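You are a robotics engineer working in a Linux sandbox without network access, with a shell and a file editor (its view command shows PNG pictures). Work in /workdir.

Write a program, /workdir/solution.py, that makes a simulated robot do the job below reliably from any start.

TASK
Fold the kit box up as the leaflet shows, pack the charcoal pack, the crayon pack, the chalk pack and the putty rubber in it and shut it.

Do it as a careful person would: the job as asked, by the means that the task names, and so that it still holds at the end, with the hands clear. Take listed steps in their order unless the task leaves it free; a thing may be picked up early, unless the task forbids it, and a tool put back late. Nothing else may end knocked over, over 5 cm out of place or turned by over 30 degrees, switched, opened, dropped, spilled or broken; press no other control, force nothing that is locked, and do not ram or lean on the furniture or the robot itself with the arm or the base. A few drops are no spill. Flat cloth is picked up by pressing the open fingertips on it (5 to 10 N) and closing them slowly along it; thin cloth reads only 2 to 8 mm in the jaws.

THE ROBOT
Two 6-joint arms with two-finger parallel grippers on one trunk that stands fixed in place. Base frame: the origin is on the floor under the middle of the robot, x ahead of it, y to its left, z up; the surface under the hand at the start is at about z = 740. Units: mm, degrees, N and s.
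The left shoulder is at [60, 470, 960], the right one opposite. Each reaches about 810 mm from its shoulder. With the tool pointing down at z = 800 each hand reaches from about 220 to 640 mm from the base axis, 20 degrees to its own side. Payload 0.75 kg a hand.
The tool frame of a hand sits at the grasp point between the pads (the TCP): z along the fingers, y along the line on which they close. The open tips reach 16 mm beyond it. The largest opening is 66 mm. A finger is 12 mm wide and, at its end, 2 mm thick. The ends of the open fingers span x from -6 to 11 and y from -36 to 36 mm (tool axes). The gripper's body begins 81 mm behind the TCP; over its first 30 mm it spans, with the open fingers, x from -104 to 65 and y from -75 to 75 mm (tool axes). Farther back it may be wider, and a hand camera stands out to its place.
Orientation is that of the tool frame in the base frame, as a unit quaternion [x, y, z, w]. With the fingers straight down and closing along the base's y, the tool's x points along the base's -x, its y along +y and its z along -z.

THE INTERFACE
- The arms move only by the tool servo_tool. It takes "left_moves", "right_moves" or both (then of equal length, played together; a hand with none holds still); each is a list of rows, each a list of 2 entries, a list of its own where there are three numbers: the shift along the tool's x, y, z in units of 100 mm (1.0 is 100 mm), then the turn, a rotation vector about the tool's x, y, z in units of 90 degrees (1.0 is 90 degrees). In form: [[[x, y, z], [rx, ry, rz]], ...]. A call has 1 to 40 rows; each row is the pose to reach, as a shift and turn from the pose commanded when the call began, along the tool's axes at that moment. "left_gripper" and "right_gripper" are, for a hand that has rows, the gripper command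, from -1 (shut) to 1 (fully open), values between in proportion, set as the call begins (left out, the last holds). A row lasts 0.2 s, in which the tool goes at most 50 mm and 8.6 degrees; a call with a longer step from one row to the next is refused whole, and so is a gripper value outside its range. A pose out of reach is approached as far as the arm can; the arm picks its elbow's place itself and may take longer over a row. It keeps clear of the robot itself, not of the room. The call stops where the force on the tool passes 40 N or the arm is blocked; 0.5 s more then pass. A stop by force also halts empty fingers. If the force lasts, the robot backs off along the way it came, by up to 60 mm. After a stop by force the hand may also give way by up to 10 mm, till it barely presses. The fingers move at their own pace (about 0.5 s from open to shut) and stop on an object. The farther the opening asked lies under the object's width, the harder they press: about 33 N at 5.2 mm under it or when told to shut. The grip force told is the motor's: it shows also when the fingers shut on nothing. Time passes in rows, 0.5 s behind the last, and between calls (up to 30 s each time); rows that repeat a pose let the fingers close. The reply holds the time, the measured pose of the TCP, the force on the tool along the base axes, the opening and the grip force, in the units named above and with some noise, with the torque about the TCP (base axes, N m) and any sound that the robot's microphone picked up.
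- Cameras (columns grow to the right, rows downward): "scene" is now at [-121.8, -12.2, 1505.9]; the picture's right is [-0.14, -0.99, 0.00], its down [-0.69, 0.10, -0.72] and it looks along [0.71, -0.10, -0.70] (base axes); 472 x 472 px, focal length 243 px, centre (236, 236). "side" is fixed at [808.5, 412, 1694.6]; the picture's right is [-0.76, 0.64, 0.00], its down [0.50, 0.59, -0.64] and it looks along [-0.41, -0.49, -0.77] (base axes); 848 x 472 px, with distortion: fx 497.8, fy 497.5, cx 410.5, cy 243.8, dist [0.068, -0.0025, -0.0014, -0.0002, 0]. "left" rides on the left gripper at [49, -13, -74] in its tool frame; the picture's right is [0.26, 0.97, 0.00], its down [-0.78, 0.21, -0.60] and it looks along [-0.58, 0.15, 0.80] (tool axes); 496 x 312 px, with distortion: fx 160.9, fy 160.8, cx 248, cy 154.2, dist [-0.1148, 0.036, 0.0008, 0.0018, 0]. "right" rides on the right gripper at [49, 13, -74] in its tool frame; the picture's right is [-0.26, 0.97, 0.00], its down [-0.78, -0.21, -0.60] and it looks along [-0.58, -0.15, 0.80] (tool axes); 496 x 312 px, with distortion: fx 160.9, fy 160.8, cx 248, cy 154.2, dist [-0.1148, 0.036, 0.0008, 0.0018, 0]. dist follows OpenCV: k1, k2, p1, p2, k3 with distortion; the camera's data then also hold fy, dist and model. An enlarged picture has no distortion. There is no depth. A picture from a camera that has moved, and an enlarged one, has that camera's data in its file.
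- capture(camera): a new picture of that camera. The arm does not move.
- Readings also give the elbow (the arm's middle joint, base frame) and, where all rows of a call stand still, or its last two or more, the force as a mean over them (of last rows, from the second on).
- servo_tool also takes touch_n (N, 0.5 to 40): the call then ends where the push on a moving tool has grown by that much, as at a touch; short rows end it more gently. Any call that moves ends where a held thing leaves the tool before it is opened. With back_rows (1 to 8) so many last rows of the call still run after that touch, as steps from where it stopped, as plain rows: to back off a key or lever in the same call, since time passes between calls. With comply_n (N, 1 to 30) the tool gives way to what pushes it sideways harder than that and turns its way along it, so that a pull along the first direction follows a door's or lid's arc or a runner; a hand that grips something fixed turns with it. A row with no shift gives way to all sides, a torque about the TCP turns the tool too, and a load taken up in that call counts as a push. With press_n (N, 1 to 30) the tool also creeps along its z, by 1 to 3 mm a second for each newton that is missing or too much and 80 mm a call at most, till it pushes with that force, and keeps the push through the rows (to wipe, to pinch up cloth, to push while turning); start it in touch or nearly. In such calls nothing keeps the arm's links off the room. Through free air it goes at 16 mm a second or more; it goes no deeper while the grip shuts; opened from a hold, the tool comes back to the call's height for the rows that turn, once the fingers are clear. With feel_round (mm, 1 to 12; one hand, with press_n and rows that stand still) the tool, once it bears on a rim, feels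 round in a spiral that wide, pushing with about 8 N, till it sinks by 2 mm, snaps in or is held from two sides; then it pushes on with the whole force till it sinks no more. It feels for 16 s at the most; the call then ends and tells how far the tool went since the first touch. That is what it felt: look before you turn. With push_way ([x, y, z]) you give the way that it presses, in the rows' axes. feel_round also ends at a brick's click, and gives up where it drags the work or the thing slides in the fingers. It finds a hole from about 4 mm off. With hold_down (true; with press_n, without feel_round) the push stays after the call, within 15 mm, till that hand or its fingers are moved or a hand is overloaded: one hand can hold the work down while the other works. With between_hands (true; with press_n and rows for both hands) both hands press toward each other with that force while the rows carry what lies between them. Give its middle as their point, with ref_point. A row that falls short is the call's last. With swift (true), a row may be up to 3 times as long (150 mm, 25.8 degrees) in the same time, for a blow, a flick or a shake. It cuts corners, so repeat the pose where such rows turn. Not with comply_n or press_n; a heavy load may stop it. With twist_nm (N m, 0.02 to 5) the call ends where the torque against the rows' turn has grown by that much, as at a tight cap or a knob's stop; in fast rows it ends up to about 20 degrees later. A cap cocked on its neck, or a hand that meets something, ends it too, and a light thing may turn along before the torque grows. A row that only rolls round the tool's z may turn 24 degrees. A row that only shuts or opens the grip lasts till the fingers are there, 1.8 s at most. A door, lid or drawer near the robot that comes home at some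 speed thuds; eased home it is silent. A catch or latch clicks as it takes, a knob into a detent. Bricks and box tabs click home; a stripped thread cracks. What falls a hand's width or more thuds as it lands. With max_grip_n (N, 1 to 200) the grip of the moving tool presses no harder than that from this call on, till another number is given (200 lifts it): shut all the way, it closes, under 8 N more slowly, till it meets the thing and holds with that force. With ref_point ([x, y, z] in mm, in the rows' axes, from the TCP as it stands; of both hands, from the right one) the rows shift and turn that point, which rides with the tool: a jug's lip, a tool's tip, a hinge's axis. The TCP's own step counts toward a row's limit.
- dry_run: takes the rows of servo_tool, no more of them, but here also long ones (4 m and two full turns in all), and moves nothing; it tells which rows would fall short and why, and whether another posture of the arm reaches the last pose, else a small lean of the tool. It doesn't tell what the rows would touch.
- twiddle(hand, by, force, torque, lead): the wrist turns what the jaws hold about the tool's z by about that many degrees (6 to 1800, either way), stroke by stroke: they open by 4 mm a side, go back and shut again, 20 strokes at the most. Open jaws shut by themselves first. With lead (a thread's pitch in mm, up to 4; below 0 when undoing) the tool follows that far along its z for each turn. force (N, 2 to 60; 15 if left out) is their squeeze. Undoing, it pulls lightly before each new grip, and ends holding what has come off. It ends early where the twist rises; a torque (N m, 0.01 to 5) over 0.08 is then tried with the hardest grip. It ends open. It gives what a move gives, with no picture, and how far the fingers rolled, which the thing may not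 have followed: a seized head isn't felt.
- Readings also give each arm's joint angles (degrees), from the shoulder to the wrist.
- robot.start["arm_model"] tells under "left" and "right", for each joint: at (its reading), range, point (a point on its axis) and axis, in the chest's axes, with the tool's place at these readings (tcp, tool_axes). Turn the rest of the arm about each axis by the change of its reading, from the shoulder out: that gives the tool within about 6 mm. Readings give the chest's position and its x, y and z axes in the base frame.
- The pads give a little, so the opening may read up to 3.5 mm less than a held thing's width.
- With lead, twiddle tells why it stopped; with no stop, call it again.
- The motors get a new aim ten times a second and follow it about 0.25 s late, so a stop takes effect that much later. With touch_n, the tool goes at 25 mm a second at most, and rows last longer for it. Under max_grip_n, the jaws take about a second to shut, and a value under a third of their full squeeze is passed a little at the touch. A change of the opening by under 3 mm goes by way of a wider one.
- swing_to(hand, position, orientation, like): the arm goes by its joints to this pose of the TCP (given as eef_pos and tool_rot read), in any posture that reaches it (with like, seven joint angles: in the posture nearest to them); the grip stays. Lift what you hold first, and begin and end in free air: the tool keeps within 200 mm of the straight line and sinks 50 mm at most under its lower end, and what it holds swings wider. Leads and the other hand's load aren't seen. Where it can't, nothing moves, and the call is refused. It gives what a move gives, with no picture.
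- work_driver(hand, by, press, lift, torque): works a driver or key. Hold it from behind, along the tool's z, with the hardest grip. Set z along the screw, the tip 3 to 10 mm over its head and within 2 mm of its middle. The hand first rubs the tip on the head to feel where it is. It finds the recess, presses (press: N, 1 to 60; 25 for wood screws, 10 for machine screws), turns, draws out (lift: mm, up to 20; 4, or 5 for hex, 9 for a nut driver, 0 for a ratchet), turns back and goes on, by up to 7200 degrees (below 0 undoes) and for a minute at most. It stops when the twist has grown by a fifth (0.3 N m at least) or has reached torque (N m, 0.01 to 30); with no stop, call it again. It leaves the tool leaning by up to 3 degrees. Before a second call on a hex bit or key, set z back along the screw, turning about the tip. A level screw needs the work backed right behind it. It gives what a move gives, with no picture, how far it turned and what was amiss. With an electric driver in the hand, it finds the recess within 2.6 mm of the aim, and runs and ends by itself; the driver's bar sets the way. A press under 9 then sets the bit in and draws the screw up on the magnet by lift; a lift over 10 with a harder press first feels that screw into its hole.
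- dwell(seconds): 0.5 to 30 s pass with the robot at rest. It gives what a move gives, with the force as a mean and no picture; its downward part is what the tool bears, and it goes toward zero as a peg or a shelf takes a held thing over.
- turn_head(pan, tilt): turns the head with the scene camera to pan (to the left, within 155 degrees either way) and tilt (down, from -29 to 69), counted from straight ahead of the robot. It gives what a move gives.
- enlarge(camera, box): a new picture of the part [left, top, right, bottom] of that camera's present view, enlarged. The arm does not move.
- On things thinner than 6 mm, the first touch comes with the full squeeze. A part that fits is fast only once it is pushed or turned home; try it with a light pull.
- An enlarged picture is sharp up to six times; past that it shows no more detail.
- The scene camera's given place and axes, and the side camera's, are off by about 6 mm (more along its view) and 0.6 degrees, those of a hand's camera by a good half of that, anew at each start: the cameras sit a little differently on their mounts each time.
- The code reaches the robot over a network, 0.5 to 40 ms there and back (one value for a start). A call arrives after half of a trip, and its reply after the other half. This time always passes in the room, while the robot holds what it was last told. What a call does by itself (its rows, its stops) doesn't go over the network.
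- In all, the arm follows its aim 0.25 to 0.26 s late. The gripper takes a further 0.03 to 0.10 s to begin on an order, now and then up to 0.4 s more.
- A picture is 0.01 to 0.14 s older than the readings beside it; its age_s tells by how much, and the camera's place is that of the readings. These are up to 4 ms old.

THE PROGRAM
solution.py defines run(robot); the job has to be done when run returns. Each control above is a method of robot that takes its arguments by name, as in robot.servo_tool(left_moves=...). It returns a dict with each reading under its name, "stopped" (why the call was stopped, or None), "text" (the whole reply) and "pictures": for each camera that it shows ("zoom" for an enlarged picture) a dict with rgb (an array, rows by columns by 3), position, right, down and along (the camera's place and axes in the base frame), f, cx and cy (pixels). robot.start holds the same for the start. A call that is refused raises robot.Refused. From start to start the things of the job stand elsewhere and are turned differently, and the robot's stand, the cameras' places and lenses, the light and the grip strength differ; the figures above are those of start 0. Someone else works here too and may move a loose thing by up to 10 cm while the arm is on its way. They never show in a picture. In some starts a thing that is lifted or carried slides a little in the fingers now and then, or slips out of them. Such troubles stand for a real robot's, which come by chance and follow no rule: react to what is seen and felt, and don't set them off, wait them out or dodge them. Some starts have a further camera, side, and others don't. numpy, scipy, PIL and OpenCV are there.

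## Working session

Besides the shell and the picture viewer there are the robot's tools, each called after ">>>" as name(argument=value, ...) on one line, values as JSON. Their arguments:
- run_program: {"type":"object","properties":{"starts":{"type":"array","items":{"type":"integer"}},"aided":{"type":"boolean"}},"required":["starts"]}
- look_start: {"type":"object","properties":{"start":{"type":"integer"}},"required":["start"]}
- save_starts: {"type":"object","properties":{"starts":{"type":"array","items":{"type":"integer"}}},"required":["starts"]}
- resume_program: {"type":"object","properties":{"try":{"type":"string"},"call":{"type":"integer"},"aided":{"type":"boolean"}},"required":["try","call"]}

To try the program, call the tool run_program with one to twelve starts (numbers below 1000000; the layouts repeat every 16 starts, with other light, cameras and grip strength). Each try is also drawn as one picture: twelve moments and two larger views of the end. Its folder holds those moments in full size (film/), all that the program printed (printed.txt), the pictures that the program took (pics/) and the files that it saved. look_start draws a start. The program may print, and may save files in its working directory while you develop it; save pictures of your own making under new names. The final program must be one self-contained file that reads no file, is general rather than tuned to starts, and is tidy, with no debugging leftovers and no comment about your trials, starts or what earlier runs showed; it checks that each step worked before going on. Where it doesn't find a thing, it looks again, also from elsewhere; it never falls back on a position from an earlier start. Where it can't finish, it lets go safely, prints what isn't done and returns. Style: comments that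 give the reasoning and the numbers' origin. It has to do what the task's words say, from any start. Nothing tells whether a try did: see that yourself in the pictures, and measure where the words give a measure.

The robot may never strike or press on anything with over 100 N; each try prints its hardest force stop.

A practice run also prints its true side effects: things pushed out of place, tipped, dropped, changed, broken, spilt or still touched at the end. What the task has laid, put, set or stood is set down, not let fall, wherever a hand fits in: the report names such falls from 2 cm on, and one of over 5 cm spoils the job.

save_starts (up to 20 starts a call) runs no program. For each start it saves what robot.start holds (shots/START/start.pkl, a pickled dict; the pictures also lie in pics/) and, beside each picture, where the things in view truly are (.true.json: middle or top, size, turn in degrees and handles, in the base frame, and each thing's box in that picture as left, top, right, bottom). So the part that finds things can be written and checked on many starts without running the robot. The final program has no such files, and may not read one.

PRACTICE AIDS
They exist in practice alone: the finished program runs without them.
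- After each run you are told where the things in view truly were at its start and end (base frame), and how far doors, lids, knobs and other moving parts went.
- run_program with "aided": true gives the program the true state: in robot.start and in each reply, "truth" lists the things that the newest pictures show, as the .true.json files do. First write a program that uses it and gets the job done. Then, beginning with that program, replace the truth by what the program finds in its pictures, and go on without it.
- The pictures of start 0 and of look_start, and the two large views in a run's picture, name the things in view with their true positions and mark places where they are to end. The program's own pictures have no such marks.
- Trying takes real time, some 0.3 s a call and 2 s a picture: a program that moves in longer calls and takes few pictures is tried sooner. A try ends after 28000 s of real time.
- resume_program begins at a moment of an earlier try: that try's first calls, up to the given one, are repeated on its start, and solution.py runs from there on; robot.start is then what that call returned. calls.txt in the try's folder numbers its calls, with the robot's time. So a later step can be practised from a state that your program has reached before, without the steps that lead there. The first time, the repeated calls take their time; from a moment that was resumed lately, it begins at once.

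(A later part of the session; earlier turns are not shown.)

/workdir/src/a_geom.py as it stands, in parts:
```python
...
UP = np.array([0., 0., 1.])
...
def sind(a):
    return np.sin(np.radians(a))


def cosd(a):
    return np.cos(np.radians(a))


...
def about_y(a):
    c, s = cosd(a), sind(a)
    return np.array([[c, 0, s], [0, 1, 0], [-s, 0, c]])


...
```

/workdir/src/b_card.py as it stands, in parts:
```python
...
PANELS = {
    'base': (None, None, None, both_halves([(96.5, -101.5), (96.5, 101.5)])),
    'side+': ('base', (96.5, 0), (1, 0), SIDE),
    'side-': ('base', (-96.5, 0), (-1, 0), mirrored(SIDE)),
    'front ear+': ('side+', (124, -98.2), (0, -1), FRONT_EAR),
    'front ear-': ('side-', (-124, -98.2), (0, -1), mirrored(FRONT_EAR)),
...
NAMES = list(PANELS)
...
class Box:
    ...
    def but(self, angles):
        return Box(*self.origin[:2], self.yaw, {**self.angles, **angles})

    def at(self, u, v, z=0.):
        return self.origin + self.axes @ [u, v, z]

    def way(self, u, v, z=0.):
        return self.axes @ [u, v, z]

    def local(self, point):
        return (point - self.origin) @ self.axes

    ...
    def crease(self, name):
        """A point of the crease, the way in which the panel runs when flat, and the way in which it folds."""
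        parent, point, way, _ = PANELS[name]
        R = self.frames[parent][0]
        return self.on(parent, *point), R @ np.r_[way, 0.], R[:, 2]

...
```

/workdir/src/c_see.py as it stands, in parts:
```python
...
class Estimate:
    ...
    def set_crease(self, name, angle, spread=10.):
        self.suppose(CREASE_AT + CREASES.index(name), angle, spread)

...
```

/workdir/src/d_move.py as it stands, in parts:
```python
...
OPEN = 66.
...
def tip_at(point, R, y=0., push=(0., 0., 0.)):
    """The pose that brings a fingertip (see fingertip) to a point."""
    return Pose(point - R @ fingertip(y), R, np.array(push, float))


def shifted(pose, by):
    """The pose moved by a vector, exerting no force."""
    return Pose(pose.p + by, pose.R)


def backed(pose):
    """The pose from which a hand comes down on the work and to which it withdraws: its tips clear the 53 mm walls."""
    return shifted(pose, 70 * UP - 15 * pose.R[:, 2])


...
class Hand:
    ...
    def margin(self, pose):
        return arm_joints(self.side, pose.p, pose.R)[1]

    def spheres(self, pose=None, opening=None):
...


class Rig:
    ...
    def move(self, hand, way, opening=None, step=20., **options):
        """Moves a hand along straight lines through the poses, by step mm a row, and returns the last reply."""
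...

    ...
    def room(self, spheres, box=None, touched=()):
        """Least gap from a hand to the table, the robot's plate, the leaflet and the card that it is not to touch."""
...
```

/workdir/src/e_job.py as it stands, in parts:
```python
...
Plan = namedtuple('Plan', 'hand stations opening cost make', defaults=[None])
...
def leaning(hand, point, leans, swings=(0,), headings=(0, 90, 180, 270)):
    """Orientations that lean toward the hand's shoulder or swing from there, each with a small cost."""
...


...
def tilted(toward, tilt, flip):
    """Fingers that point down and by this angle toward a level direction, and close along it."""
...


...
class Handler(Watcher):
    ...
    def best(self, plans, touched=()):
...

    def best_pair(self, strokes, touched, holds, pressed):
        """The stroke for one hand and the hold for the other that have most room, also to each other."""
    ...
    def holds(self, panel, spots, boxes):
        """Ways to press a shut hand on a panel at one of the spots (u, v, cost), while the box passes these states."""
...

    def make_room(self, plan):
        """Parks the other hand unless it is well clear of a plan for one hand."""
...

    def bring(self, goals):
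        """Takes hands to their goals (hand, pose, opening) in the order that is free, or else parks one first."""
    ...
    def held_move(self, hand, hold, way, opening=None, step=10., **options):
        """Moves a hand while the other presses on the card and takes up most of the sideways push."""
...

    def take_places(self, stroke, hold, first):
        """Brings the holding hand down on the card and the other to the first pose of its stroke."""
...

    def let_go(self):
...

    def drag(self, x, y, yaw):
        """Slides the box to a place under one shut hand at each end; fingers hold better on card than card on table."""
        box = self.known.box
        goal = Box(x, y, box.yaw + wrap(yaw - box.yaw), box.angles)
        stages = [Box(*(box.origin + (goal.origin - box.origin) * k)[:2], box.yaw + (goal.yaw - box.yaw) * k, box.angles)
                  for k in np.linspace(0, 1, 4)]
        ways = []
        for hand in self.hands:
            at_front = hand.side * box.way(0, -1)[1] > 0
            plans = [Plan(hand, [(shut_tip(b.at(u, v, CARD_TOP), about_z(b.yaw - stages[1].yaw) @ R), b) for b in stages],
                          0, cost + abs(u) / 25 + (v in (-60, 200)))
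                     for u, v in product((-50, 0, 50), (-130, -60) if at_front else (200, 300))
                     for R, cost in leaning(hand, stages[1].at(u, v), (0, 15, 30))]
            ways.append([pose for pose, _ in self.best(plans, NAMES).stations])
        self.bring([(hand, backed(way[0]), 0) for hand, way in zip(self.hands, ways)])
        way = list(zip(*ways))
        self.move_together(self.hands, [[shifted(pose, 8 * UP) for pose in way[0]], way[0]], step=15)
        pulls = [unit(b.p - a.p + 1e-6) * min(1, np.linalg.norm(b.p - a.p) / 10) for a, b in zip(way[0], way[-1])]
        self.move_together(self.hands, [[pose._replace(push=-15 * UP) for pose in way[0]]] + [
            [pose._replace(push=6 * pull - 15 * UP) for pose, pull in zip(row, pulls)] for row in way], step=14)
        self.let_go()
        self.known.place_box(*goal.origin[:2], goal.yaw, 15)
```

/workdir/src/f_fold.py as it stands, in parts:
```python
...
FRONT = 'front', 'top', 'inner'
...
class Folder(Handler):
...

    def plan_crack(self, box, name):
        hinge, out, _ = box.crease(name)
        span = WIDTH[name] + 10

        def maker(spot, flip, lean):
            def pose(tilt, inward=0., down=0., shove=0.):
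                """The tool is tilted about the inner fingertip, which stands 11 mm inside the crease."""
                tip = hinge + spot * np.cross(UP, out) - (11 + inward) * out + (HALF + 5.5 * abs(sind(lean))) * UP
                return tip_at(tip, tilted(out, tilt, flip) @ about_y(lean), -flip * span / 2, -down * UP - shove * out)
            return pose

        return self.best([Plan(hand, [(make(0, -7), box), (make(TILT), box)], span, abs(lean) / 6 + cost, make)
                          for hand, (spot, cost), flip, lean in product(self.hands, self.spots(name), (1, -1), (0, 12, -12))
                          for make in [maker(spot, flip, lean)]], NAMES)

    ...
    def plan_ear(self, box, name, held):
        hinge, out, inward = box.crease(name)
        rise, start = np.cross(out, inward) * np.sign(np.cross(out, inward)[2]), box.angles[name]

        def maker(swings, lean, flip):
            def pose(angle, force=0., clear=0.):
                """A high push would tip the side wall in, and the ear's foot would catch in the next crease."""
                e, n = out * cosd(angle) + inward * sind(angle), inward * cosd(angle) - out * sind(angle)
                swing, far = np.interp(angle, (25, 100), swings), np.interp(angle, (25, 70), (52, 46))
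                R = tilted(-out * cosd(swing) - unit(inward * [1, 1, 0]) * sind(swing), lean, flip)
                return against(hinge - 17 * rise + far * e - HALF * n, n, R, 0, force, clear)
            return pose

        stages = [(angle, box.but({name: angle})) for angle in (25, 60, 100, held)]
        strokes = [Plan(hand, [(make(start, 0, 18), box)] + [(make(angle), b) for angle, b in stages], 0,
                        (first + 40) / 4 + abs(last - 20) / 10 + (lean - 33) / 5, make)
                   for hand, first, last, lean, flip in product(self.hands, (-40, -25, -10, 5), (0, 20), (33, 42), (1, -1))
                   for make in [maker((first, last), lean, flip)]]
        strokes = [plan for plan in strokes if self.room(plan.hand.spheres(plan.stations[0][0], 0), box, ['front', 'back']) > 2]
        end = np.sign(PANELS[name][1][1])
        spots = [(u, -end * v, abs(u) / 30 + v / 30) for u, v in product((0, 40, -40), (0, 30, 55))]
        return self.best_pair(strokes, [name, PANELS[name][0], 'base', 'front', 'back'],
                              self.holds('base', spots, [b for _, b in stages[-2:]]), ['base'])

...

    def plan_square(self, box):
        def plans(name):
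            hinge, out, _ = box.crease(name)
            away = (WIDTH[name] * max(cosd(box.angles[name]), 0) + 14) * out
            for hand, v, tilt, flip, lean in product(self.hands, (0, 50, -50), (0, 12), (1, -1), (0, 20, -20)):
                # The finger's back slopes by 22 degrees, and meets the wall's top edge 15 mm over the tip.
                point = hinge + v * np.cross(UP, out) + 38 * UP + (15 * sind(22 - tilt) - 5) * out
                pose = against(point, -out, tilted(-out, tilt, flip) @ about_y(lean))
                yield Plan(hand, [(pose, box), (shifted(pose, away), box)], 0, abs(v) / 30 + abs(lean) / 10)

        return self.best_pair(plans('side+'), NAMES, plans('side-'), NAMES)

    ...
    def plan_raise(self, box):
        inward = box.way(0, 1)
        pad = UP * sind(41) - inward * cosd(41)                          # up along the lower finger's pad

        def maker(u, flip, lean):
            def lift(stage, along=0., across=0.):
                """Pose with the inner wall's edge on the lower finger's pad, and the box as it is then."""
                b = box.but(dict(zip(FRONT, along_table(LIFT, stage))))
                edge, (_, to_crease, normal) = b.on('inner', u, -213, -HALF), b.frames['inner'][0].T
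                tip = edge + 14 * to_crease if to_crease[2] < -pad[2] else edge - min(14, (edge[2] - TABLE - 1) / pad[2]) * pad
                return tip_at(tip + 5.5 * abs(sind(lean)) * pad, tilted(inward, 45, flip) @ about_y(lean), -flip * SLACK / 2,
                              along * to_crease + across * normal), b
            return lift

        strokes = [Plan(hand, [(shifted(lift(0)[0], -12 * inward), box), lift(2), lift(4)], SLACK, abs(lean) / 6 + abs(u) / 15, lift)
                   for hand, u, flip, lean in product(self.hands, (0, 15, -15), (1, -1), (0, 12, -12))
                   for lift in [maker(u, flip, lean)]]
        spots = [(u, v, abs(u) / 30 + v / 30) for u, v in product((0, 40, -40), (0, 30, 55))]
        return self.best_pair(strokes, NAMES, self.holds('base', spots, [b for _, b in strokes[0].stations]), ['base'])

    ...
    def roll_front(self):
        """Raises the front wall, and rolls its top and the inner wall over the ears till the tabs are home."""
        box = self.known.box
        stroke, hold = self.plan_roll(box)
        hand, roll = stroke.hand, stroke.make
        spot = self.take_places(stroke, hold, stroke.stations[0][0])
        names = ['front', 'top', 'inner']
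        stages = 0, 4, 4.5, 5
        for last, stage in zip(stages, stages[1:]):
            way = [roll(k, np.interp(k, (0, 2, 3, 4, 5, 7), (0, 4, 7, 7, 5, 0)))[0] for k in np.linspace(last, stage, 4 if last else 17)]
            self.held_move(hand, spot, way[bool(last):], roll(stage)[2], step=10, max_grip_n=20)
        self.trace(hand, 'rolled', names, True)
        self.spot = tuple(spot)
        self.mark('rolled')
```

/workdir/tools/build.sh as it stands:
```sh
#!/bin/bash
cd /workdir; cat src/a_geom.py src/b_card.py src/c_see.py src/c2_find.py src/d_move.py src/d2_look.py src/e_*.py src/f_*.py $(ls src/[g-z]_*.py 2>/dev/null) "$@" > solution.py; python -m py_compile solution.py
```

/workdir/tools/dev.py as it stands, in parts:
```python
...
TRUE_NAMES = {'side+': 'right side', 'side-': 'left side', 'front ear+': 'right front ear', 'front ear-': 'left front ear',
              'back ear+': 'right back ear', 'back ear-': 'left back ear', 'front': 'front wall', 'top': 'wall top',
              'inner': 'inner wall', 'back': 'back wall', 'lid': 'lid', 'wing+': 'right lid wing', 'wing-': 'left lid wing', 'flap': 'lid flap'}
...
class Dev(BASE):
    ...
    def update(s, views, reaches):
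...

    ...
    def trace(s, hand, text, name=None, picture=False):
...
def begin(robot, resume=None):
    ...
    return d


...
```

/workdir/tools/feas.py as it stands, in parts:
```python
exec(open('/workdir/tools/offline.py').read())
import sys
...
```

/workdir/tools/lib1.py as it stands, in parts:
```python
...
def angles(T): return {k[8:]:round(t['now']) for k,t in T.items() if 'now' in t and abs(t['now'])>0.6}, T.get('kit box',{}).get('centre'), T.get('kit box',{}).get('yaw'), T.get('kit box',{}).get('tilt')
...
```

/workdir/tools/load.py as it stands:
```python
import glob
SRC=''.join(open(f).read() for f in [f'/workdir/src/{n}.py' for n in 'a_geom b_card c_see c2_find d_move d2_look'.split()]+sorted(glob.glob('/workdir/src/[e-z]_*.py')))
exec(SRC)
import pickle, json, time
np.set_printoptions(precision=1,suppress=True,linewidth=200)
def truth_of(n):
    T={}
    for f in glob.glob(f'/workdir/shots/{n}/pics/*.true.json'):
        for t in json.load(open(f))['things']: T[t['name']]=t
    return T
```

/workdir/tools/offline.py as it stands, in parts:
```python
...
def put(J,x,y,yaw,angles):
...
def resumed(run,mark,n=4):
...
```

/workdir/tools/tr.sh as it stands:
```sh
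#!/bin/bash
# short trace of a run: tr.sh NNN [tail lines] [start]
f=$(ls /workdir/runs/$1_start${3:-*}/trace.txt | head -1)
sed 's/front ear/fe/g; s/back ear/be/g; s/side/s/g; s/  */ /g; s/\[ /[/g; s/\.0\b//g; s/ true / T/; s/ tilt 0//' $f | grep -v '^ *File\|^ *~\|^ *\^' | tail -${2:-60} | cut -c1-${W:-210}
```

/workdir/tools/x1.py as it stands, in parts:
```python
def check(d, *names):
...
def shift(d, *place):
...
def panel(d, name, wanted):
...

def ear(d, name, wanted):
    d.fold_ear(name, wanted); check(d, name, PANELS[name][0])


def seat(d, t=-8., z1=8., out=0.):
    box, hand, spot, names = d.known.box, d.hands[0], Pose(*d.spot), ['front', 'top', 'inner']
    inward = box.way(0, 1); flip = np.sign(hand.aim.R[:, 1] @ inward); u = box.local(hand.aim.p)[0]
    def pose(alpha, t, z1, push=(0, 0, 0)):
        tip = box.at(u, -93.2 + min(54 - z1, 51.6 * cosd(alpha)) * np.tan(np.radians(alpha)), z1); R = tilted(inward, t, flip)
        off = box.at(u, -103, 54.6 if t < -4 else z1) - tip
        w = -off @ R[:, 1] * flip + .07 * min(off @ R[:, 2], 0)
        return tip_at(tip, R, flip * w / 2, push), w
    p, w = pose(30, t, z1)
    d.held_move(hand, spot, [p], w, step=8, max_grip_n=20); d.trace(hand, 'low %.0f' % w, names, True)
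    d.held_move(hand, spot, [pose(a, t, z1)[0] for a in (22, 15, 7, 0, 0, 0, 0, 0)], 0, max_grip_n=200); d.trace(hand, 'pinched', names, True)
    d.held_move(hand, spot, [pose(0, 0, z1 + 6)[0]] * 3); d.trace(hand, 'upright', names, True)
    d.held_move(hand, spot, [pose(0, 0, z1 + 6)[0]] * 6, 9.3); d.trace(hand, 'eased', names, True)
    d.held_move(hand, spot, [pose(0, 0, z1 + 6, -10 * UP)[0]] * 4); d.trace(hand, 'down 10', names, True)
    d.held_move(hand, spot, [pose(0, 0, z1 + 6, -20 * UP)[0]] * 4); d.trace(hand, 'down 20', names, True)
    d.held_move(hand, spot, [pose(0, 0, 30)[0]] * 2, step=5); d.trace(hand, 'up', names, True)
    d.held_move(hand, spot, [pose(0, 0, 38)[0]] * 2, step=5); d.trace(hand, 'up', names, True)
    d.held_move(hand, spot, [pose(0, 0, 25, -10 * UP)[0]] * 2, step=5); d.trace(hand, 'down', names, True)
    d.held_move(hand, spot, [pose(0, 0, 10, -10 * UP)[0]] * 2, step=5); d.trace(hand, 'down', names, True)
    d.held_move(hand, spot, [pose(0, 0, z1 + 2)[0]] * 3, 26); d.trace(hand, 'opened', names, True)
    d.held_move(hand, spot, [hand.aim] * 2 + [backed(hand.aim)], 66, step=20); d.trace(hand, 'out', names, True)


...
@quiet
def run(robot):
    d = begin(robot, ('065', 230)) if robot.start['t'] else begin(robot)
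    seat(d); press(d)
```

```bash
cd /workdir && ls runs | tail -14 && ls runs/067_start4 runs/067_start4/pics | head -50 && tools/tr.sh 067 30
```

```text
054_start4
055_start4
056_start4
057_start4
058_start4
059_start4
060_start4
061_start4
062_start4
063_start4
064_start4
065_start4
066_start4
067_start4
runs/067_start4:
calls.txt
film
film.png
log.pkl
look0270.pkl
marks.pkl
pics
printed.txt
solution.py
trace.txt

runs/067_start4/pics:
283_zoom.json
283_zoom.png
285_zoom.json
285_zoom.png
287_zoom.json
287_zoom.png
289_zoom.json
289_zoom.png
291_zoom.json
291_zoom.png
294_zoom.json
294_zoom.png
296_zoom.json
296_zoom.png
298_zoom.json
298_zoom.png
300_zoom.json
300_zoom.png
302_zoom.json
302_zoom.png
305_zoom.json
305_zoom.png
307_zoom.json
307_zoom.png
309_zoom.json
309_zoom.png
314_zoom.json
314_zoom.png
316_zoom.json
316_zoom.png
318_zoom.json
318_zoom.png
320_zoom.json
320_zoom.png
322_zoom.json
322_zoom.png
323_left.json
[232] l low 39: err [0. 0.8 2.6] F [8.6 -8.9 4.4] w 39.8 g 3.1 front=88.7 top=96.3 inner=50.1 box [427, 79, 741] -180 0
[234] l pinched: err [-2.2 1.5 5.5] F [-7.6 6.8 -0.1] w 9.3 g 22.7 front=90.5 top=69.1 inner=110.9 box [429, 78, 741] 180 0
[236] l upright: err [-1.6 0.3 0.2] F [-10.4 8.4 -5.2] w 8.5 g 22.5 front=90 top=68.5 inner=111.5 box [428, 78, 741] 180 0
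[238] l eased: err [-0.4 0.4 0.9] F [-6.9 4.8 -0.1] w 9.7 g 11.3 front=89.9 top=69.3 inner=109.4 box [428, 79, 741] 180 0
STOP 239 stopped in row 1 (left hand): the held thing left the tool; the commanded pose is now the measured one
[241] l down 10: err [4.1 -0.7 -9. ] F [3.3 -1.8 2.9] w 9.3 g 1.4 front=89.9 top=71.7 inner=108.4 box [427, 79, 741] 180 0
[243] l down 20: err [4.7 -0.5 -10.4] F [-4.9 5.2 11.2] w 9.4 g 1.7 front=89.8 top=74.4 inner=105.7 box [427, 79, 741] 180 0
[245] l up: err [4.3 0.2 -7.7] F [-2.4 3.4 -8.7] w 9.9 g 3.4 front=89.7 top=74 inner=105.1 box [426, 80, 745] 180 2
[247] l up: err [4.3 0.6 -8.5] F [-0.6 0.9 -11. ] w 9.9 g 2.2 front=89.8 top=74.3 inner=105.9 box [427, 79, 748] 180 4
[249] l down: err [5.2 -1. -9.4] F [2.5 -0.3 5.2] w 9.2 g 2.4 front=89.8 top=75 inner=105.3 box [426, 80, 741] 180 0
STOP 250 stopped in row 4 (left hand): the held thing left the tool; the commanded pose is now the measured one
[252] l down: err [3.6 -1.5 -5.3] F [4.3 -1.9 -3.7] w 9.5 g 1.7 front=89.7 top=79.4 inner=100.8 box [427, 80, 741] 180 0
[254] l opened: err [1.3 -0.6 -3.3] F [-0.4 0.8 -3.2] w 26.6 g 0 front=89.6 top=78.9 inner=100.2 box [427, 80, 741] 180 0
[256] l out: err [0.7 -0.7 -2.9] F [1.5 -0.3 -5.1] w 66.1 g 0.1 front=89.6 top=78.9 inner=100.2 box [427, 81, 741] 180 0
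TEXT 258 ['heard: click, click']
[260] l pressed 14: err [0.6 0.3 -0.8] F [2.1 -1.8 16.8] w 29.8 g 0 front=90.4 top=81.4 inner=97.7 box [427, 81, 741] 180 0
[262] l pressed 28: err [0.6 0.1 -1.7] F [-4.3 1.6 28.6] w 29.8 g 0.1 front=90.2 top=89.4 inner=89.8 box [427, 81, 741] 180 0
[264] l waited: err [0.6 -0. -1.7] F [-3.2 2.9 29. ] w 29.8 g 0 front=90.1 top=89.5 inner=89.7 box [427, 81, 741] 180 0
[266] l off: err [0.8 -0.3 -2.9] F [0.2 -1.3 -5.6] w 30.2 g 0.2 front=89.5 top=89.7 inner=89.6 box [427, 81, 741] 180 0
[270] update True box [426.3 81.7] -180 T[428, 81] 180 | s+ 90/90 | s- 92/90 | fe+ 90/90 | fe- 90/90 | be+ -16/-16 | be- -38/-38 | front 90/90 | top 90/90 | inner 90/90
== MARK 270 t=497 real=68 front
```

View /workdir/start0/pics/000_scene.png

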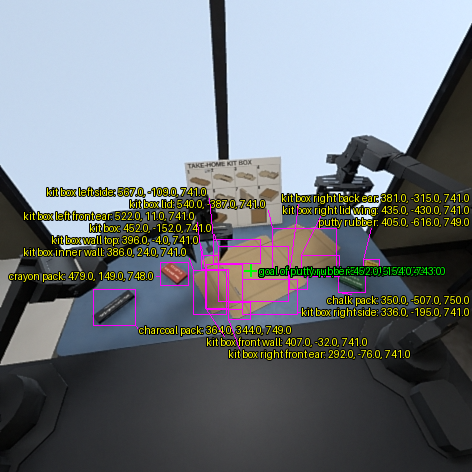

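```bash
cd /workdir && export OMP_NUM_THREADS=1 OPENBLAS_NUM_THREADS=1 && cat > /tmp/t1.py <<'E'
exec(open('/workdir/tools/offline.py').read())
J=resumed('067',270)
b=J.known.box; print(b.origin,b.yaw,{k:round(v) for k,v in b.angles.items()}, J.leaflet)
A=dict(b.angles)
def tryp(f,*a):
    t=time.time()
    try: r=f(*a); r=r if isinstance(r,Plan) else r[0]; return r.hand.name+' %.1fs'%(time.time()-t)
    except Trouble as e: return str(e)
for name in ('back ear-','back ear+'):
    for a in (-38,-16,0):
        print(name,a,tryp(J.plan_ear,put(J,427,81,180,dict(A,**{name:a})),name,143))
A.update({'back ear-':85,'back ear+':85})
for name in ('wing-','flap','wing+'):
    print(name,tryp(J.plan_crack,put(J,427,81,180,A),name),tryp(J.plan_sweep,put(J,427,81,180,dict(A,**{name:11})),name,165))
    A[name]=95
E
python /tmp/t1.py
```

```text
[426.3  81.7 740. ] -180.03732193492118 {'side+': 90, 'side-': 92, 'front ear+': 90, 'front ear-': 90, 'back ear+': -16, 'back ear-': -38, 'front': 90, 'top': 90, 'inner': 90, 'back': 0, 'lid': 0, 'wing+': 0, 'wing-': 0, 'flap': 0} (array([770.5, -94. , 740. ]), array([1., 0., 0.]))
back ear- -38 the two hands cannot get there together
back ear- -16 right 0.6s
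back ear- 0 right 0.6s
back ear+ -38 right 0.6s
back ear+ -16 right 0.7s
back ear+ 0 right 0.7s
wing- right 0.0s right 1.9s
flap right 0.0s right 1.9s
wing+ right 0.0s left 1.9s
```

View /workdir/runs/067_start4/film.png

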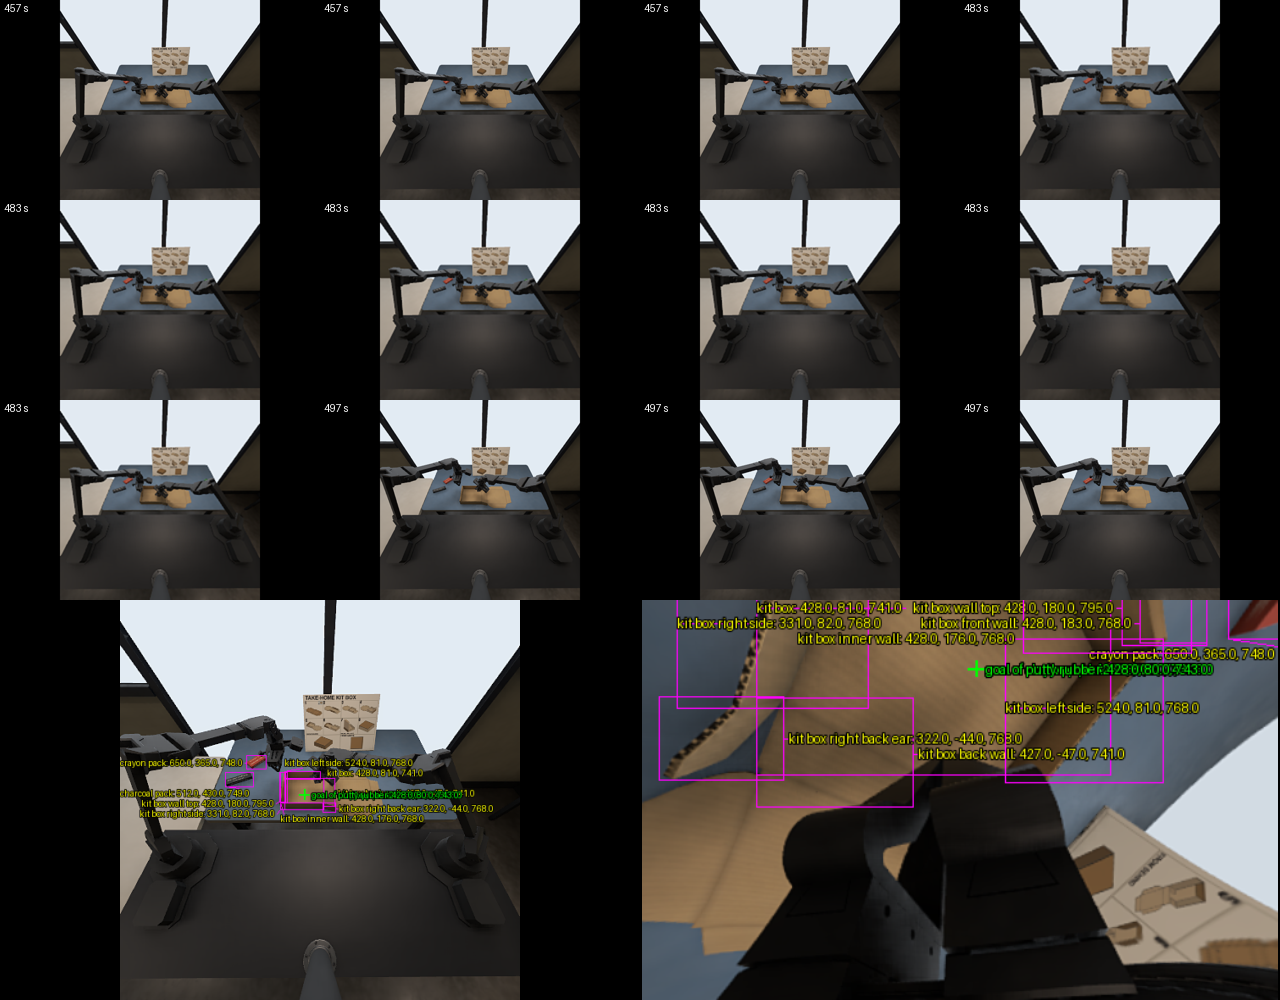

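```bash
cd /workdir && export OMP_NUM_THREADS=1 OPENBLAS_NUM_THREADS=1 && cat > /tmp/t1.py <<'E'
exec(open('/workdir/tools/offline.py').read())
J=resumed('067',270)
b=J.known.box
A=dict(b.angles)
orig=J.ranked
def rk(plans,touched):
    plans=list(plans); r=orig(plans,touched); print(len(plans),'->',len(r),[ (p.hand.name,round(w)) for w,p,_ in r[:3]])
    if len(plans)<100:
        for p in plans:
            if p.hand.name=='right': print([round(p.hand.margin(s)) for s,_ in p.stations],[round(J.room(p.hand.spheres(s,0),bb,touched)) for s,bb in p.stations],round(p.cost))
    return r
J.ranked=rk
try: J.plan_ear(put(J,427,81,180,A),'back ear-',143)
except Trouble as e: print(e)
E
python /tmp/t1.py
```

```text
44 -> 0 []
[-29, -13, 7, 13, 6] [46, 7, 18, 34, 28] 2
[-27, -13, -8, 3, 7] [49, 7, 17, 26, 17] 2
[-31, -15, 6, 13, 8] [39, 6, 14, 26, 18] 4
[-29, -15, 1, -9, -7] [39, 6, 13, 26, 12] 4
[-29, -13, 11, 18, 12] [46, 7, 17, 34, 30] 0
[-27, -13, -11, 18, 13] [49, 7, 16, 35, 16] 0
[-31, -15, 11, 11, 13] [39, 6, 13, 27, 34] 2
[-29, -15, -1, -7, 8] [39, 6, 13, 28, 21] 2
[-19, 3, 11, 13, 6] [45, 7, 17, 34, 28] 6
[-17, -5, -12, 3, 7] [45, 7, 16, 26, 17] 6
[-19, 1, 10, 13, 8] [39, 6, 13, 26, 18] 8
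[-17, 2, -1, -9, -7] [39, 6, 13, 26, 12] 8
[-19, 3, 14, 18, 12] [45, 7, 16, 34, 30] 4
[-17, -5, -6, 18, 13] [45, 7, 16, 35, 16] 4
[-19, 1, 14, 11, 13] [39, 6, 13, 27, 34] 6
[-17, 2, -3, -7, 8] [39, 6, 13, 28, 21] 6
[-13, 10, 14, 13, 6] [44, 7, 16, 34, 28] 10
[-13, -11, -7, 3, 7] [42, 7, 16, 26, 17] 10
[-15, 10, 14, 13, 8] [39, 6, 13, 26, 18] 11
[-13, 10, 17, 18, 12] [44, 7, 16, 34, 30] 8
[-13, -11, 0, 18, 13] [42, 7, 16, 35, 16] 8
[-15, 10, 17, 11, 13] [39, 6, 13, 27, 34] 9
720 -> 211 [('left', 25), ('left', 25), ('left', 25)]
the two hands cannot get there together
```

```bash
cd /workdir && python - <<'E'
import re
s=open('src/e_job.py').read()
s=s.replace("""for u, v in product((-50, 0, 50), (-130, -60) if at_front else (200, 300))
""","""for u, v in product((-50, 0, 50), ((-130, -60) if box.angles['front'] < 8 else (-40, 0)) if at_front
                                         else (200, 300))
""")
open('src/e_job.py','w').write(s)
s=open('src/f_fold.py').read()
a=s.index("        self.trace(hand, 'rolled', names, True)")
s=s[:a]+'''        self.trace(hand, 'rolled', names, True)
        self.pinch_front(hand, spot)

    def pinch_front(self, hand, spot):
        """Pinches the inner wall against the ears and works it down till its tabs have caught in their slots."""
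        box, names = self.known.box, FRONT
        inward = box.way(0, 1)
        flip, u = np.sign(hand.aim.R[:, 1] @ inward), box.local(hand.aim.p)[0]

        def pose(slope, tilt, height, down=0.):
            """The inner tip touches the inner wall, which is slope degrees off upright; the outer pad the front wall."""
            tip = box.at(u, -93.2 + min(54 - height, 51.6 * cosd(slope)) * np.tan(np.radians(slope)), height)
            R = tilted(inward, tilt, flip)
            off = box.at(u, -103, 54.6 if tilt < -4 else height) - tip
            opening = -flip * off @ R[:, 1] + .07 * min(off @ R[:, 2], 0)
            return tip_at(tip, R, flip * opening / 2, -down * UP), opening

        # The tabs scrape the base from 21 degrees on, and only a push low on the wall gets them past that.
        first, opening = pose(30, -8, 8)
        self.held_move(hand, spot, [first], opening, step=8, max_grip_n=20)
        self.held_move(hand, spot, [pose(slope, -8, 8)[0] for slope in (22, 15, 7, 0, 0, 0, 0, 0)], 0, max_grip_n=200)
        self.trace(hand, 'pinched', names, True)
        self.held_move(hand, spot, [pose(0, 0, 14)[0]] * 3)
        # The hard pinch takes the tabs past their slots; eased to the three layers' thickness, they stand over them.
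        self.held_move(hand, spot, [pose(0, 0, 14)[0]] * 6, 9.3)
        for height, down in ((14, 10), (14, 20), (30, 0), (38, 0), (25, 10), (10, 10)):
            self.held_move(hand, spot, [pose(0, 0, height, down)[0]] * 3, step=5)
        self.trace(hand, 'worked down', names, True)
        self.held_move(hand, spot, [pose(0, 0, 10)[0]] * 3, 26)
        self.held_move(hand, spot, [hand.aim] * 2 + [backed(hand.aim)], OPEN, step=20)
        self.let_go()
        for name, angle in zip(FRONT, (90, 80, 100)):
            self.known.set_crease(name, angle, 8)

    def plan_press(self, box):
        point = box.at(0, -96.5, 58)
        return self.best([Plan(hand, [(tip_at(point, R), box)], 30, abs(tilt) / 3)
                          for hand, tilt, flip in product(self.hands, (0, 12, -12), (1, -1))
                          for R in [tilted(box.way(1, 0), 0, flip) @ about_y(tilt)]], NAMES)

    def press_front(self):
        """Presses on the front wall's top with both fingertips, and tells whether the tabs clicked home."""
        plan = self.plan_press(self.known.box)
        hand, top = plan.hand, plan.stations[0][0]
        self.make_room(plan)
        self.bring([(hand, shifted(top, 30 * UP), plan.opening)])
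        self.move(hand, [top], step=10)
        heard = [self.move(hand, [top._replace(push=-force * UP)] * 4)['text'] for force in (14, 28)]
        self.trace(hand, 'pressed', FRONT, True)
        self.move(hand, [top, backed(top)])
        return 'click' in ''.join(heard)
'''
open('src/f_fold.py','w').write(s)
s=open('tools/x1.py').read()
s=s[:s.index('def seat(')]+'''
@quiet
def run(robot):
    d = begin(robot, ('067', 270)) if robot.start['t'] else begin(robot)
    shift(d, 402, 70, 180)
    ear(d, 'back ear-', 86); ear(d, 'back ear+', 86)
    panel(d, 'wing-', 96); panel(d, 'flap', 96); panel(d, 'wing+', 96)
'''
open('tools/x1.py','w').write(s)
E
export OMP_NUM_THREADS=1 OPENBLAS_NUM_THREADS=1; cat > /tmp/t1.py <<'E'
exec(open('/workdir/tools/offline.py').read())
J=resumed('067',270)
b=J.known.box
def tryp(f,*a):
    t=time.time()
    try: r=f(*a); r=r if isinstance(r,Plan) else r[0]; return r.hand.name[0]
    except Trouble as e: return '-'
for P in [(402,70,180),(390,80,180),(410,50,180),(410,110,180)]:
    A=dict(b.angles); out=[]
    for name in ('back ear-','back ear+'):
        out+=[name,tryp(J.plan_ear,put(J,*P,A),name,143)]; A[name]=85
    for name in ('wing-','flap','wing+'):
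        out+=[name,tryp(J.plan_crack,put(J,*P,A),name),tryp(J.plan_sweep,put(J,*P,dict(A,**{name:11})),name,165)]
        A[name]=95
    print(P,*out)
E
python /tmp/t1.py
```

```text
(402, 70, 180) back ear- - back ear+ r wing- r r flap r r wing+ r l
(390, 80, 180) back ear- r back ear+ - wing- r r flap r r wing+ r -
(410, 50, 180) back ear- - back ear+ r wing- r r flap r r wing+ r -
(410, 110, 180) back ear- - back ear+ r wing- r r flap r r wing+ r l
```

```bash
cd /workdir && python - <<'E'
s=open('src/f_fold.py').read()
a=s.index("    def plan_square(")
s=s[:a]+'''    def plan_hook(self, box, name):
        hinge, out, inward = box.crease(name)
        rise, start = np.cross(out, inward) * np.sign(np.cross(out, inward)[2]), box.angles[name]

        def maker(R):
            def pose(angle, force=0., clear=0.):
                """13 mm behind their end the shut fingers are about 14 mm thick either way; there they meet the top edge."""
                e, n = out * cosd(angle) + inward * sind(angle), inward * cosd(angle) - out * sind(angle)
                return tip_at(hinge + 24 * rise + 33 * e - (9 + clear) * n + 14 * R[:, 2], R, 0, force * n)
            return pose

        strokes = [Plan(hand, [(make(start, 0, 14), box), (make(20), box.but({name: 20}))], 0, cost, make)
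                   for hand in self.hands for R, cost in leaning(hand, hinge, (0, 15, 28, 38), (0, 30, -30))
                   for make in [maker(R)]]
        return self.best_pair(strokes, [name], self.holds('base', self.far_from(name), [box]), ['base'])

    def hook_ear(self, name):
        """Draws an ear that is bent backward in by its top edge; from behind it, the hand would be out of reach."""
        box = self.known.box
        stroke, hold = self.plan_hook(box, name)
        hand, pose = stroke.hand, stroke.make
        spot = self.take_places(stroke, hold, stroke.stations[0][0])
        self.held_move(hand, spot, [pose(angle, 3) for angle in np.r_[box.angles[name]:20:8, [20] * 12]])
        self.trace(hand, 'hooked', [name], True)
        self.held_move(hand, spot, [pose(-5, 0, 3)])
        self.let_go()
        self.known.set_crease(name, 0, 10)

'''+s[a:]
s=s.replace('''        end = np.sign(PANELS[name][1][1])
        spots = [(u, -end * v, abs(u) / 30 + v / 30) for u, v in product((0, 40, -40), (0, 30, 55))]
''','')
s=s.replace("self.holds('base', spots, [b for _, b in stages[-2:]])","self.holds('base', self.far_from(name), [b for _, b in stages[-2:]])")
s=s.replace('''        spots = [(u, v, abs(u) / 30 + v / 30) for u, v in product((0, 40, -40), (0, 30, 55))]
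''','')
s=s.replace("self.holds('base', spots, [b for _, b in strokes[0].stations])","self.holds('base', self.far_from('front'), [b for _, b in strokes[0].stations])")
s=s.replace('''    def plan_crack(''','''    def far_from(self, name):
        """Places on the base, with their costs, at which to hold it while a panel at one of its ends is folded."""
        end = np.sign(PANELS[name][1][1])
        return [(u, -end * v, abs(u) / 30 + v / 30) for u, v in product((0, 40, -40), (0, 30, 55))]

    def plan_crack(''')
open('src/f_fold.py','w').write(s)
s=open('tools/x1.py').read()
s=s.replace('''def ear(d, name, wanted):
''','''def ear(d, name, wanted):
    if d.known.box.angles[name] < -20: d.hook_ear(name); check(d, name)
''').replace("    shift(d, 402, 70, 180)\n","")
open('tools/x1.py','w').write(s)
E
export OMP_NUM_THREADS=1 OPENBLAS_NUM_THREADS=1; cat > /tmp/t1.py <<'E'
exec(open('/workdir/tools/offline.py').read())
J=resumed('067',270)
b=J.known.box
def tryp(f,*a):
    t=time.time()
    try: r=f(*a); r=r if isinstance(r,Plan) else r[0]; return r.hand.name[0]
    except Trouble as e: return '-'
for P in [(427,81,180),(425,110,180),(440,110,180),(410,50,180)]:
    A=dict(b.angles); out=[]
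    for name in ('back ear-','back ear+','front ear-','front ear+'):
        out+=[name,tryp(J.plan_hook,put(J,*P,dict(A,**{name:-40,'front':0,'top':0,'inner':0})),name)]
    print(P,*out)
E
python /tmp/t1.py; tools/build.sh tools/dev.py tools/x1.py
```

```text
(427, 81, 180) back ear- r back ear+ r front ear- l front ear+ l
(425, 110, 180) back ear- r back ear+ r front ear- l front ear+ l
(440, 110, 180) back ear- r back ear+ r front ear- l front ear+ l
(410, 50, 180) back ear- r back ear+ r front ear- l front ear+ l
```

>>> resume_program(try="067_start4", call=270, aided=true)

```text
start 4: the program ran to its end; ended at 741 s after 132 calls; force stops 0; side effects: none; picture: runs/068_start4/film.png
truly, at the start (base frame, mm): kit box middle [412.0, 35.0, 741.0], turned -165.0 degrees; charcoal pack middle [512.0, 430.0, 749.0], turned -65.0 degrees; kit box inside top [413.0, 33.0, 743.0], turned -165.0 degrees; crayon pack middle [650.0, 365.0, 748.0], turned 138.0 degrees; chalk pack middle [631.0, -557.0, 750.0], turned 45.0 degrees; putty rubber middle [500.0, -499.0, 749.0], turned 42.0 degrees; kit box front wall middle [378.0, 158.0, 741.0], turned to -0.0 degrees (shut 90.0, open 0.0); kit box wall top middle [370.0, 187.0, 741.0], turned to -0.0 degrees (shut 90.0, open 0.0); kit box right lid wing middle [371.0, -241.0, 741.0], turned to 0.0 degrees (shut 90.0, open 0.0); kit box right back ear middle [328.0, -121.0, 741.0], turned to 0.0 degrees (shut 90.0, open 0.0); kit box inner wall middle [362.0, 215.0, 741.0], turned to 0.0 degrees (shut 90.0, open 0.0); kit box lid middle [479.0, -207.0, 741.0], turned to 0.0 degrees (shut 90.0, open 0.0); kit box left front ear middle [497.0, 190.0, 741.0], turned to -0.0 degrees (shut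 90.0, open 0.0); kit box back wall middle [447.0, -89.0, 741.0], turned to -0.0 degrees (shut 90.0, open 0.0); kit box right front ear middle [260.0, 125.0, 741.0], turned to -0.0 degrees (shut 90.0, open 0.0); kit box left side middle [531.0, 68.0, 741.0], turned to 0.0 degrees (shut 90.0, open 0.0)
truly, at the end (base frame, mm): kit box middle [433.0, 98.0, 742.0], turned 176.0 degrees; charcoal pack middle [512.0, 430.0, 749.0], turned -65.0 degrees; kit box inside top [433.0, 96.0, 743.0], turned 176.0 degrees; crayon pack middle [650.0, 365.0, 748.0], turned 138.0 degrees; chalk pack middle [631.0, -557.0, 750.0], turned 45.0 degrees; putty rubber middle [500.0, -499.0, 749.0], turned 42.0 degrees; kit box left lid wing middle [504.0, -162.0, 762.0], turned to 102.3 degrees (shut 90.0, open 0.0); kit box lid flap middle [411.0, -245.0, 763.0], turned to 101.0 degrees (shut 90.0, open 0.0); kit box lid middle [417.0, -153.0, 741.0], turned to 0.0 degrees (shut 90.0, open 0.0); kit box right lid wing middle [329.0, -151.0, 762.0], turned to 101.5 degrees (shut 90.0, open 0.0); kit box back wall middle [425.0, -30.0, 742.0], turned to -0.0 degrees (shut 90.0, open 0.0); kit box left back ear middle [494.0, -8.0, 768.0], turned to 83.7 degrees (shut 90.0, open 0.0); kit box right side middle [336.0, 104.0, 768.0], turned to 89.5 degrees (shut 90.0, open 0.0); kit box left side middle [529.0, 92.0, 768.0], turned to 89.8 degrees (shut 90.0, open 0.0); kit box wall top middle [439.0, 196.0, 795.0], turned to 89.5 degrees (shut 90.0, open 0.0); kit box inner wall middle [439.0, 192.0, 768.0], turned to 89.8 degrees (shut 90.0, open 0.0)
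truly, parts that move: kit box front wall turns from 90 (shut) to 0 (open) degrees: -0 at the start, -0 to 90.5 on the way, 89.5 at the end; kit box wall top turns from 90 (shut) to 0 (open) degrees: -0 at the start, -0 to 96.3 on the way, 89.5 at the end; kit box right lid wing turns from 90 (shut) to 0 (open) degrees: 0 at the start, 0 to 172 on the way, 101.5 at the end; kit box right back ear turns from 90 (shut) to 0 (open) degrees: 0 at the start, -16.2 to 148.5 on the way, 84.1 at the end; kit box inner wall turns from 90 (shut) to 0 (open) degrees: 0 at the start, 0 to 111.5 on the way, 89.8 at the end; kit box lid turns from 90 (shut) to 0 (open) degrees: 0 at the start, -0.2 to 0.1 on the way, 0 at the end; kit box left front ear turns from 90 (shut) to 0 (open) degrees: -0 at the start, -0 to -0 on the way, -0 at the end; kit box back wall turns from 90 (shut) to 0 (open) degrees: -0 at the start, -0.1 to 3.9 on the way, -0 at the end
```

```bash
cd /workdir && W=260 tools/tr.sh 068 60
```

```text
[277] r hooked: err [1.4 -1.3 -0.8] F [-11.5 -7.1 -5.2] w 0 g 18.1 be-=24.6 box [428, 81, 741] 180 0
[282] update True box [426. 81.6] -180.1 T[428, 81] 180 | s+ 90/90 | s- 89/90 | be+ -16/-16 | be- 4/4 | front 89/90 | top 89/90 | inner 90/90
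== MARK 282 t=513 real=21 be-
[293] r held 144 by 0.3 N: err [-0.1 -1. 0.6] F [1.6 3.7 3.3] w 0 g 17.7 be-=143 s-=89.9 box [428, 81, 741] 180 0
[298] update True box [426.6 81.7] -180.1 T[428, 81] 180 | s+ 89/90 | s- 91/90 | be+ -16/-16 | be- 84/84 | front 90/90 | top 90/90 | inner 90/90
== MARK 298 t=540 real=54 be-
[308] r held 144 by -1.2 N: err [-1.6 -1.7 -0.8] F [1.9 4.1 1.3] w 0 g 17.7 be+=144.4 s+=89.6 box [428, 81, 741] 180 0
[313] update True box [426.3 82.4] -180.1 T[428, 81] 180 | s+ 89/90 | s- 91/90 | fe+ 90/90 | be+ 84/84 | be- 84/84 | front 89/90 | top 89/90 | inner 90/90
== MARK 313 t=568 real=88 be+
[321] r tilted: err [2.7 3.8 -3.2] F [-11.9 -5.5 20. ] w 42.2 g 12.1 wing-=29.1 box [420, 82, 742] 178 0
[327] update True box [417.9 84.4] -183.4 T[420, 84] 176 | s+ 90/90 | s- 90/90 | fe+ 90/90 | be+ 84/84 | be- 84/84 | front 89/90 | top 90/90 | inner 90/90 | wing- 11/12
== MARK 327 t=592 real=117 wing-
[337] r held 164 by 0 N: err [0.9 1.3 -5.1] F [-2.6 2. 2.1] w 54 g 0 wing-=172 box [423, 81, 742] 175 0
[342] update True box [420.7 81.8] -184.3 T[423, 81] 175 | s+ 92/90 | s- 90/90 | be+ 84/84 | be- 84/84 | top 90/90 | wing- 103/102
== MARK 342 t=622 real=152 wing-
[351] r tilted: err [0.4 -1.4 -5.4] F [2.4 7.8 11.9] w 31 g 0.1 flap=9.4 box [425, 88, 742] 175 0
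[357] update True box [425.4 97.1] -184.8 T[428, 96] 175 | s+ 90/90 | s- 94/90 | be+ 84/84 | be- 84/84 | top 89/90 | wing- 102/102 | flap 11/10
== MARK 357 t=653 real=182 flap
[367] r held 164 by 0 N: err [0.7 -0.8 -4.1] F [-0.1 1. 2.3] w 54.4 g 0.7 flap=170.4 box [426, 96, 742] 176 0
[372] update True box [423.7 97. ] -184.2 T[426, 97] 175 | s+ 90/90 | s- 91/90 | be+ 84/84 | be- 84/84 | top 90/90 | wing- 103/102 | flap 103/101
== MARK 372 t=686 real=217 flap
[381] r tilted: err [2.7 0.6 -3. ] F [7.9 3.7 19.7] w 42.2 g 13.1 wing+=30.8 box [432, 98, 742] 176 0
[387] update True box [432.6 99.3] -183.9 T[434, 98] 176 | s+ 90/90 | s- 94/90 | be+ 84/84 | be- 84/84 | top 89/90 | wing+ 14/14 | wing- 102/102 | flap 101/101
== MARK 387 t=712 real=247 wing+
[397] l held 164 by 0 N: err [7.8 2.3 -5.6] F [6.2 -5.7 4.4] w 54.2 g 1.5 wing+=170.2 box [433, 98, 742] 176 0
[402] update True box [431.2 99. ] -183.3 T[433, 98] 176 | s+ 90/90 | s- 91/90 | be+ 84/84 | be- 83/84 | top 90/90 | wing+ 103/102 | wing- 104/102 | flap 101/101
== MARK 402 t=741 real=274 wing+
```

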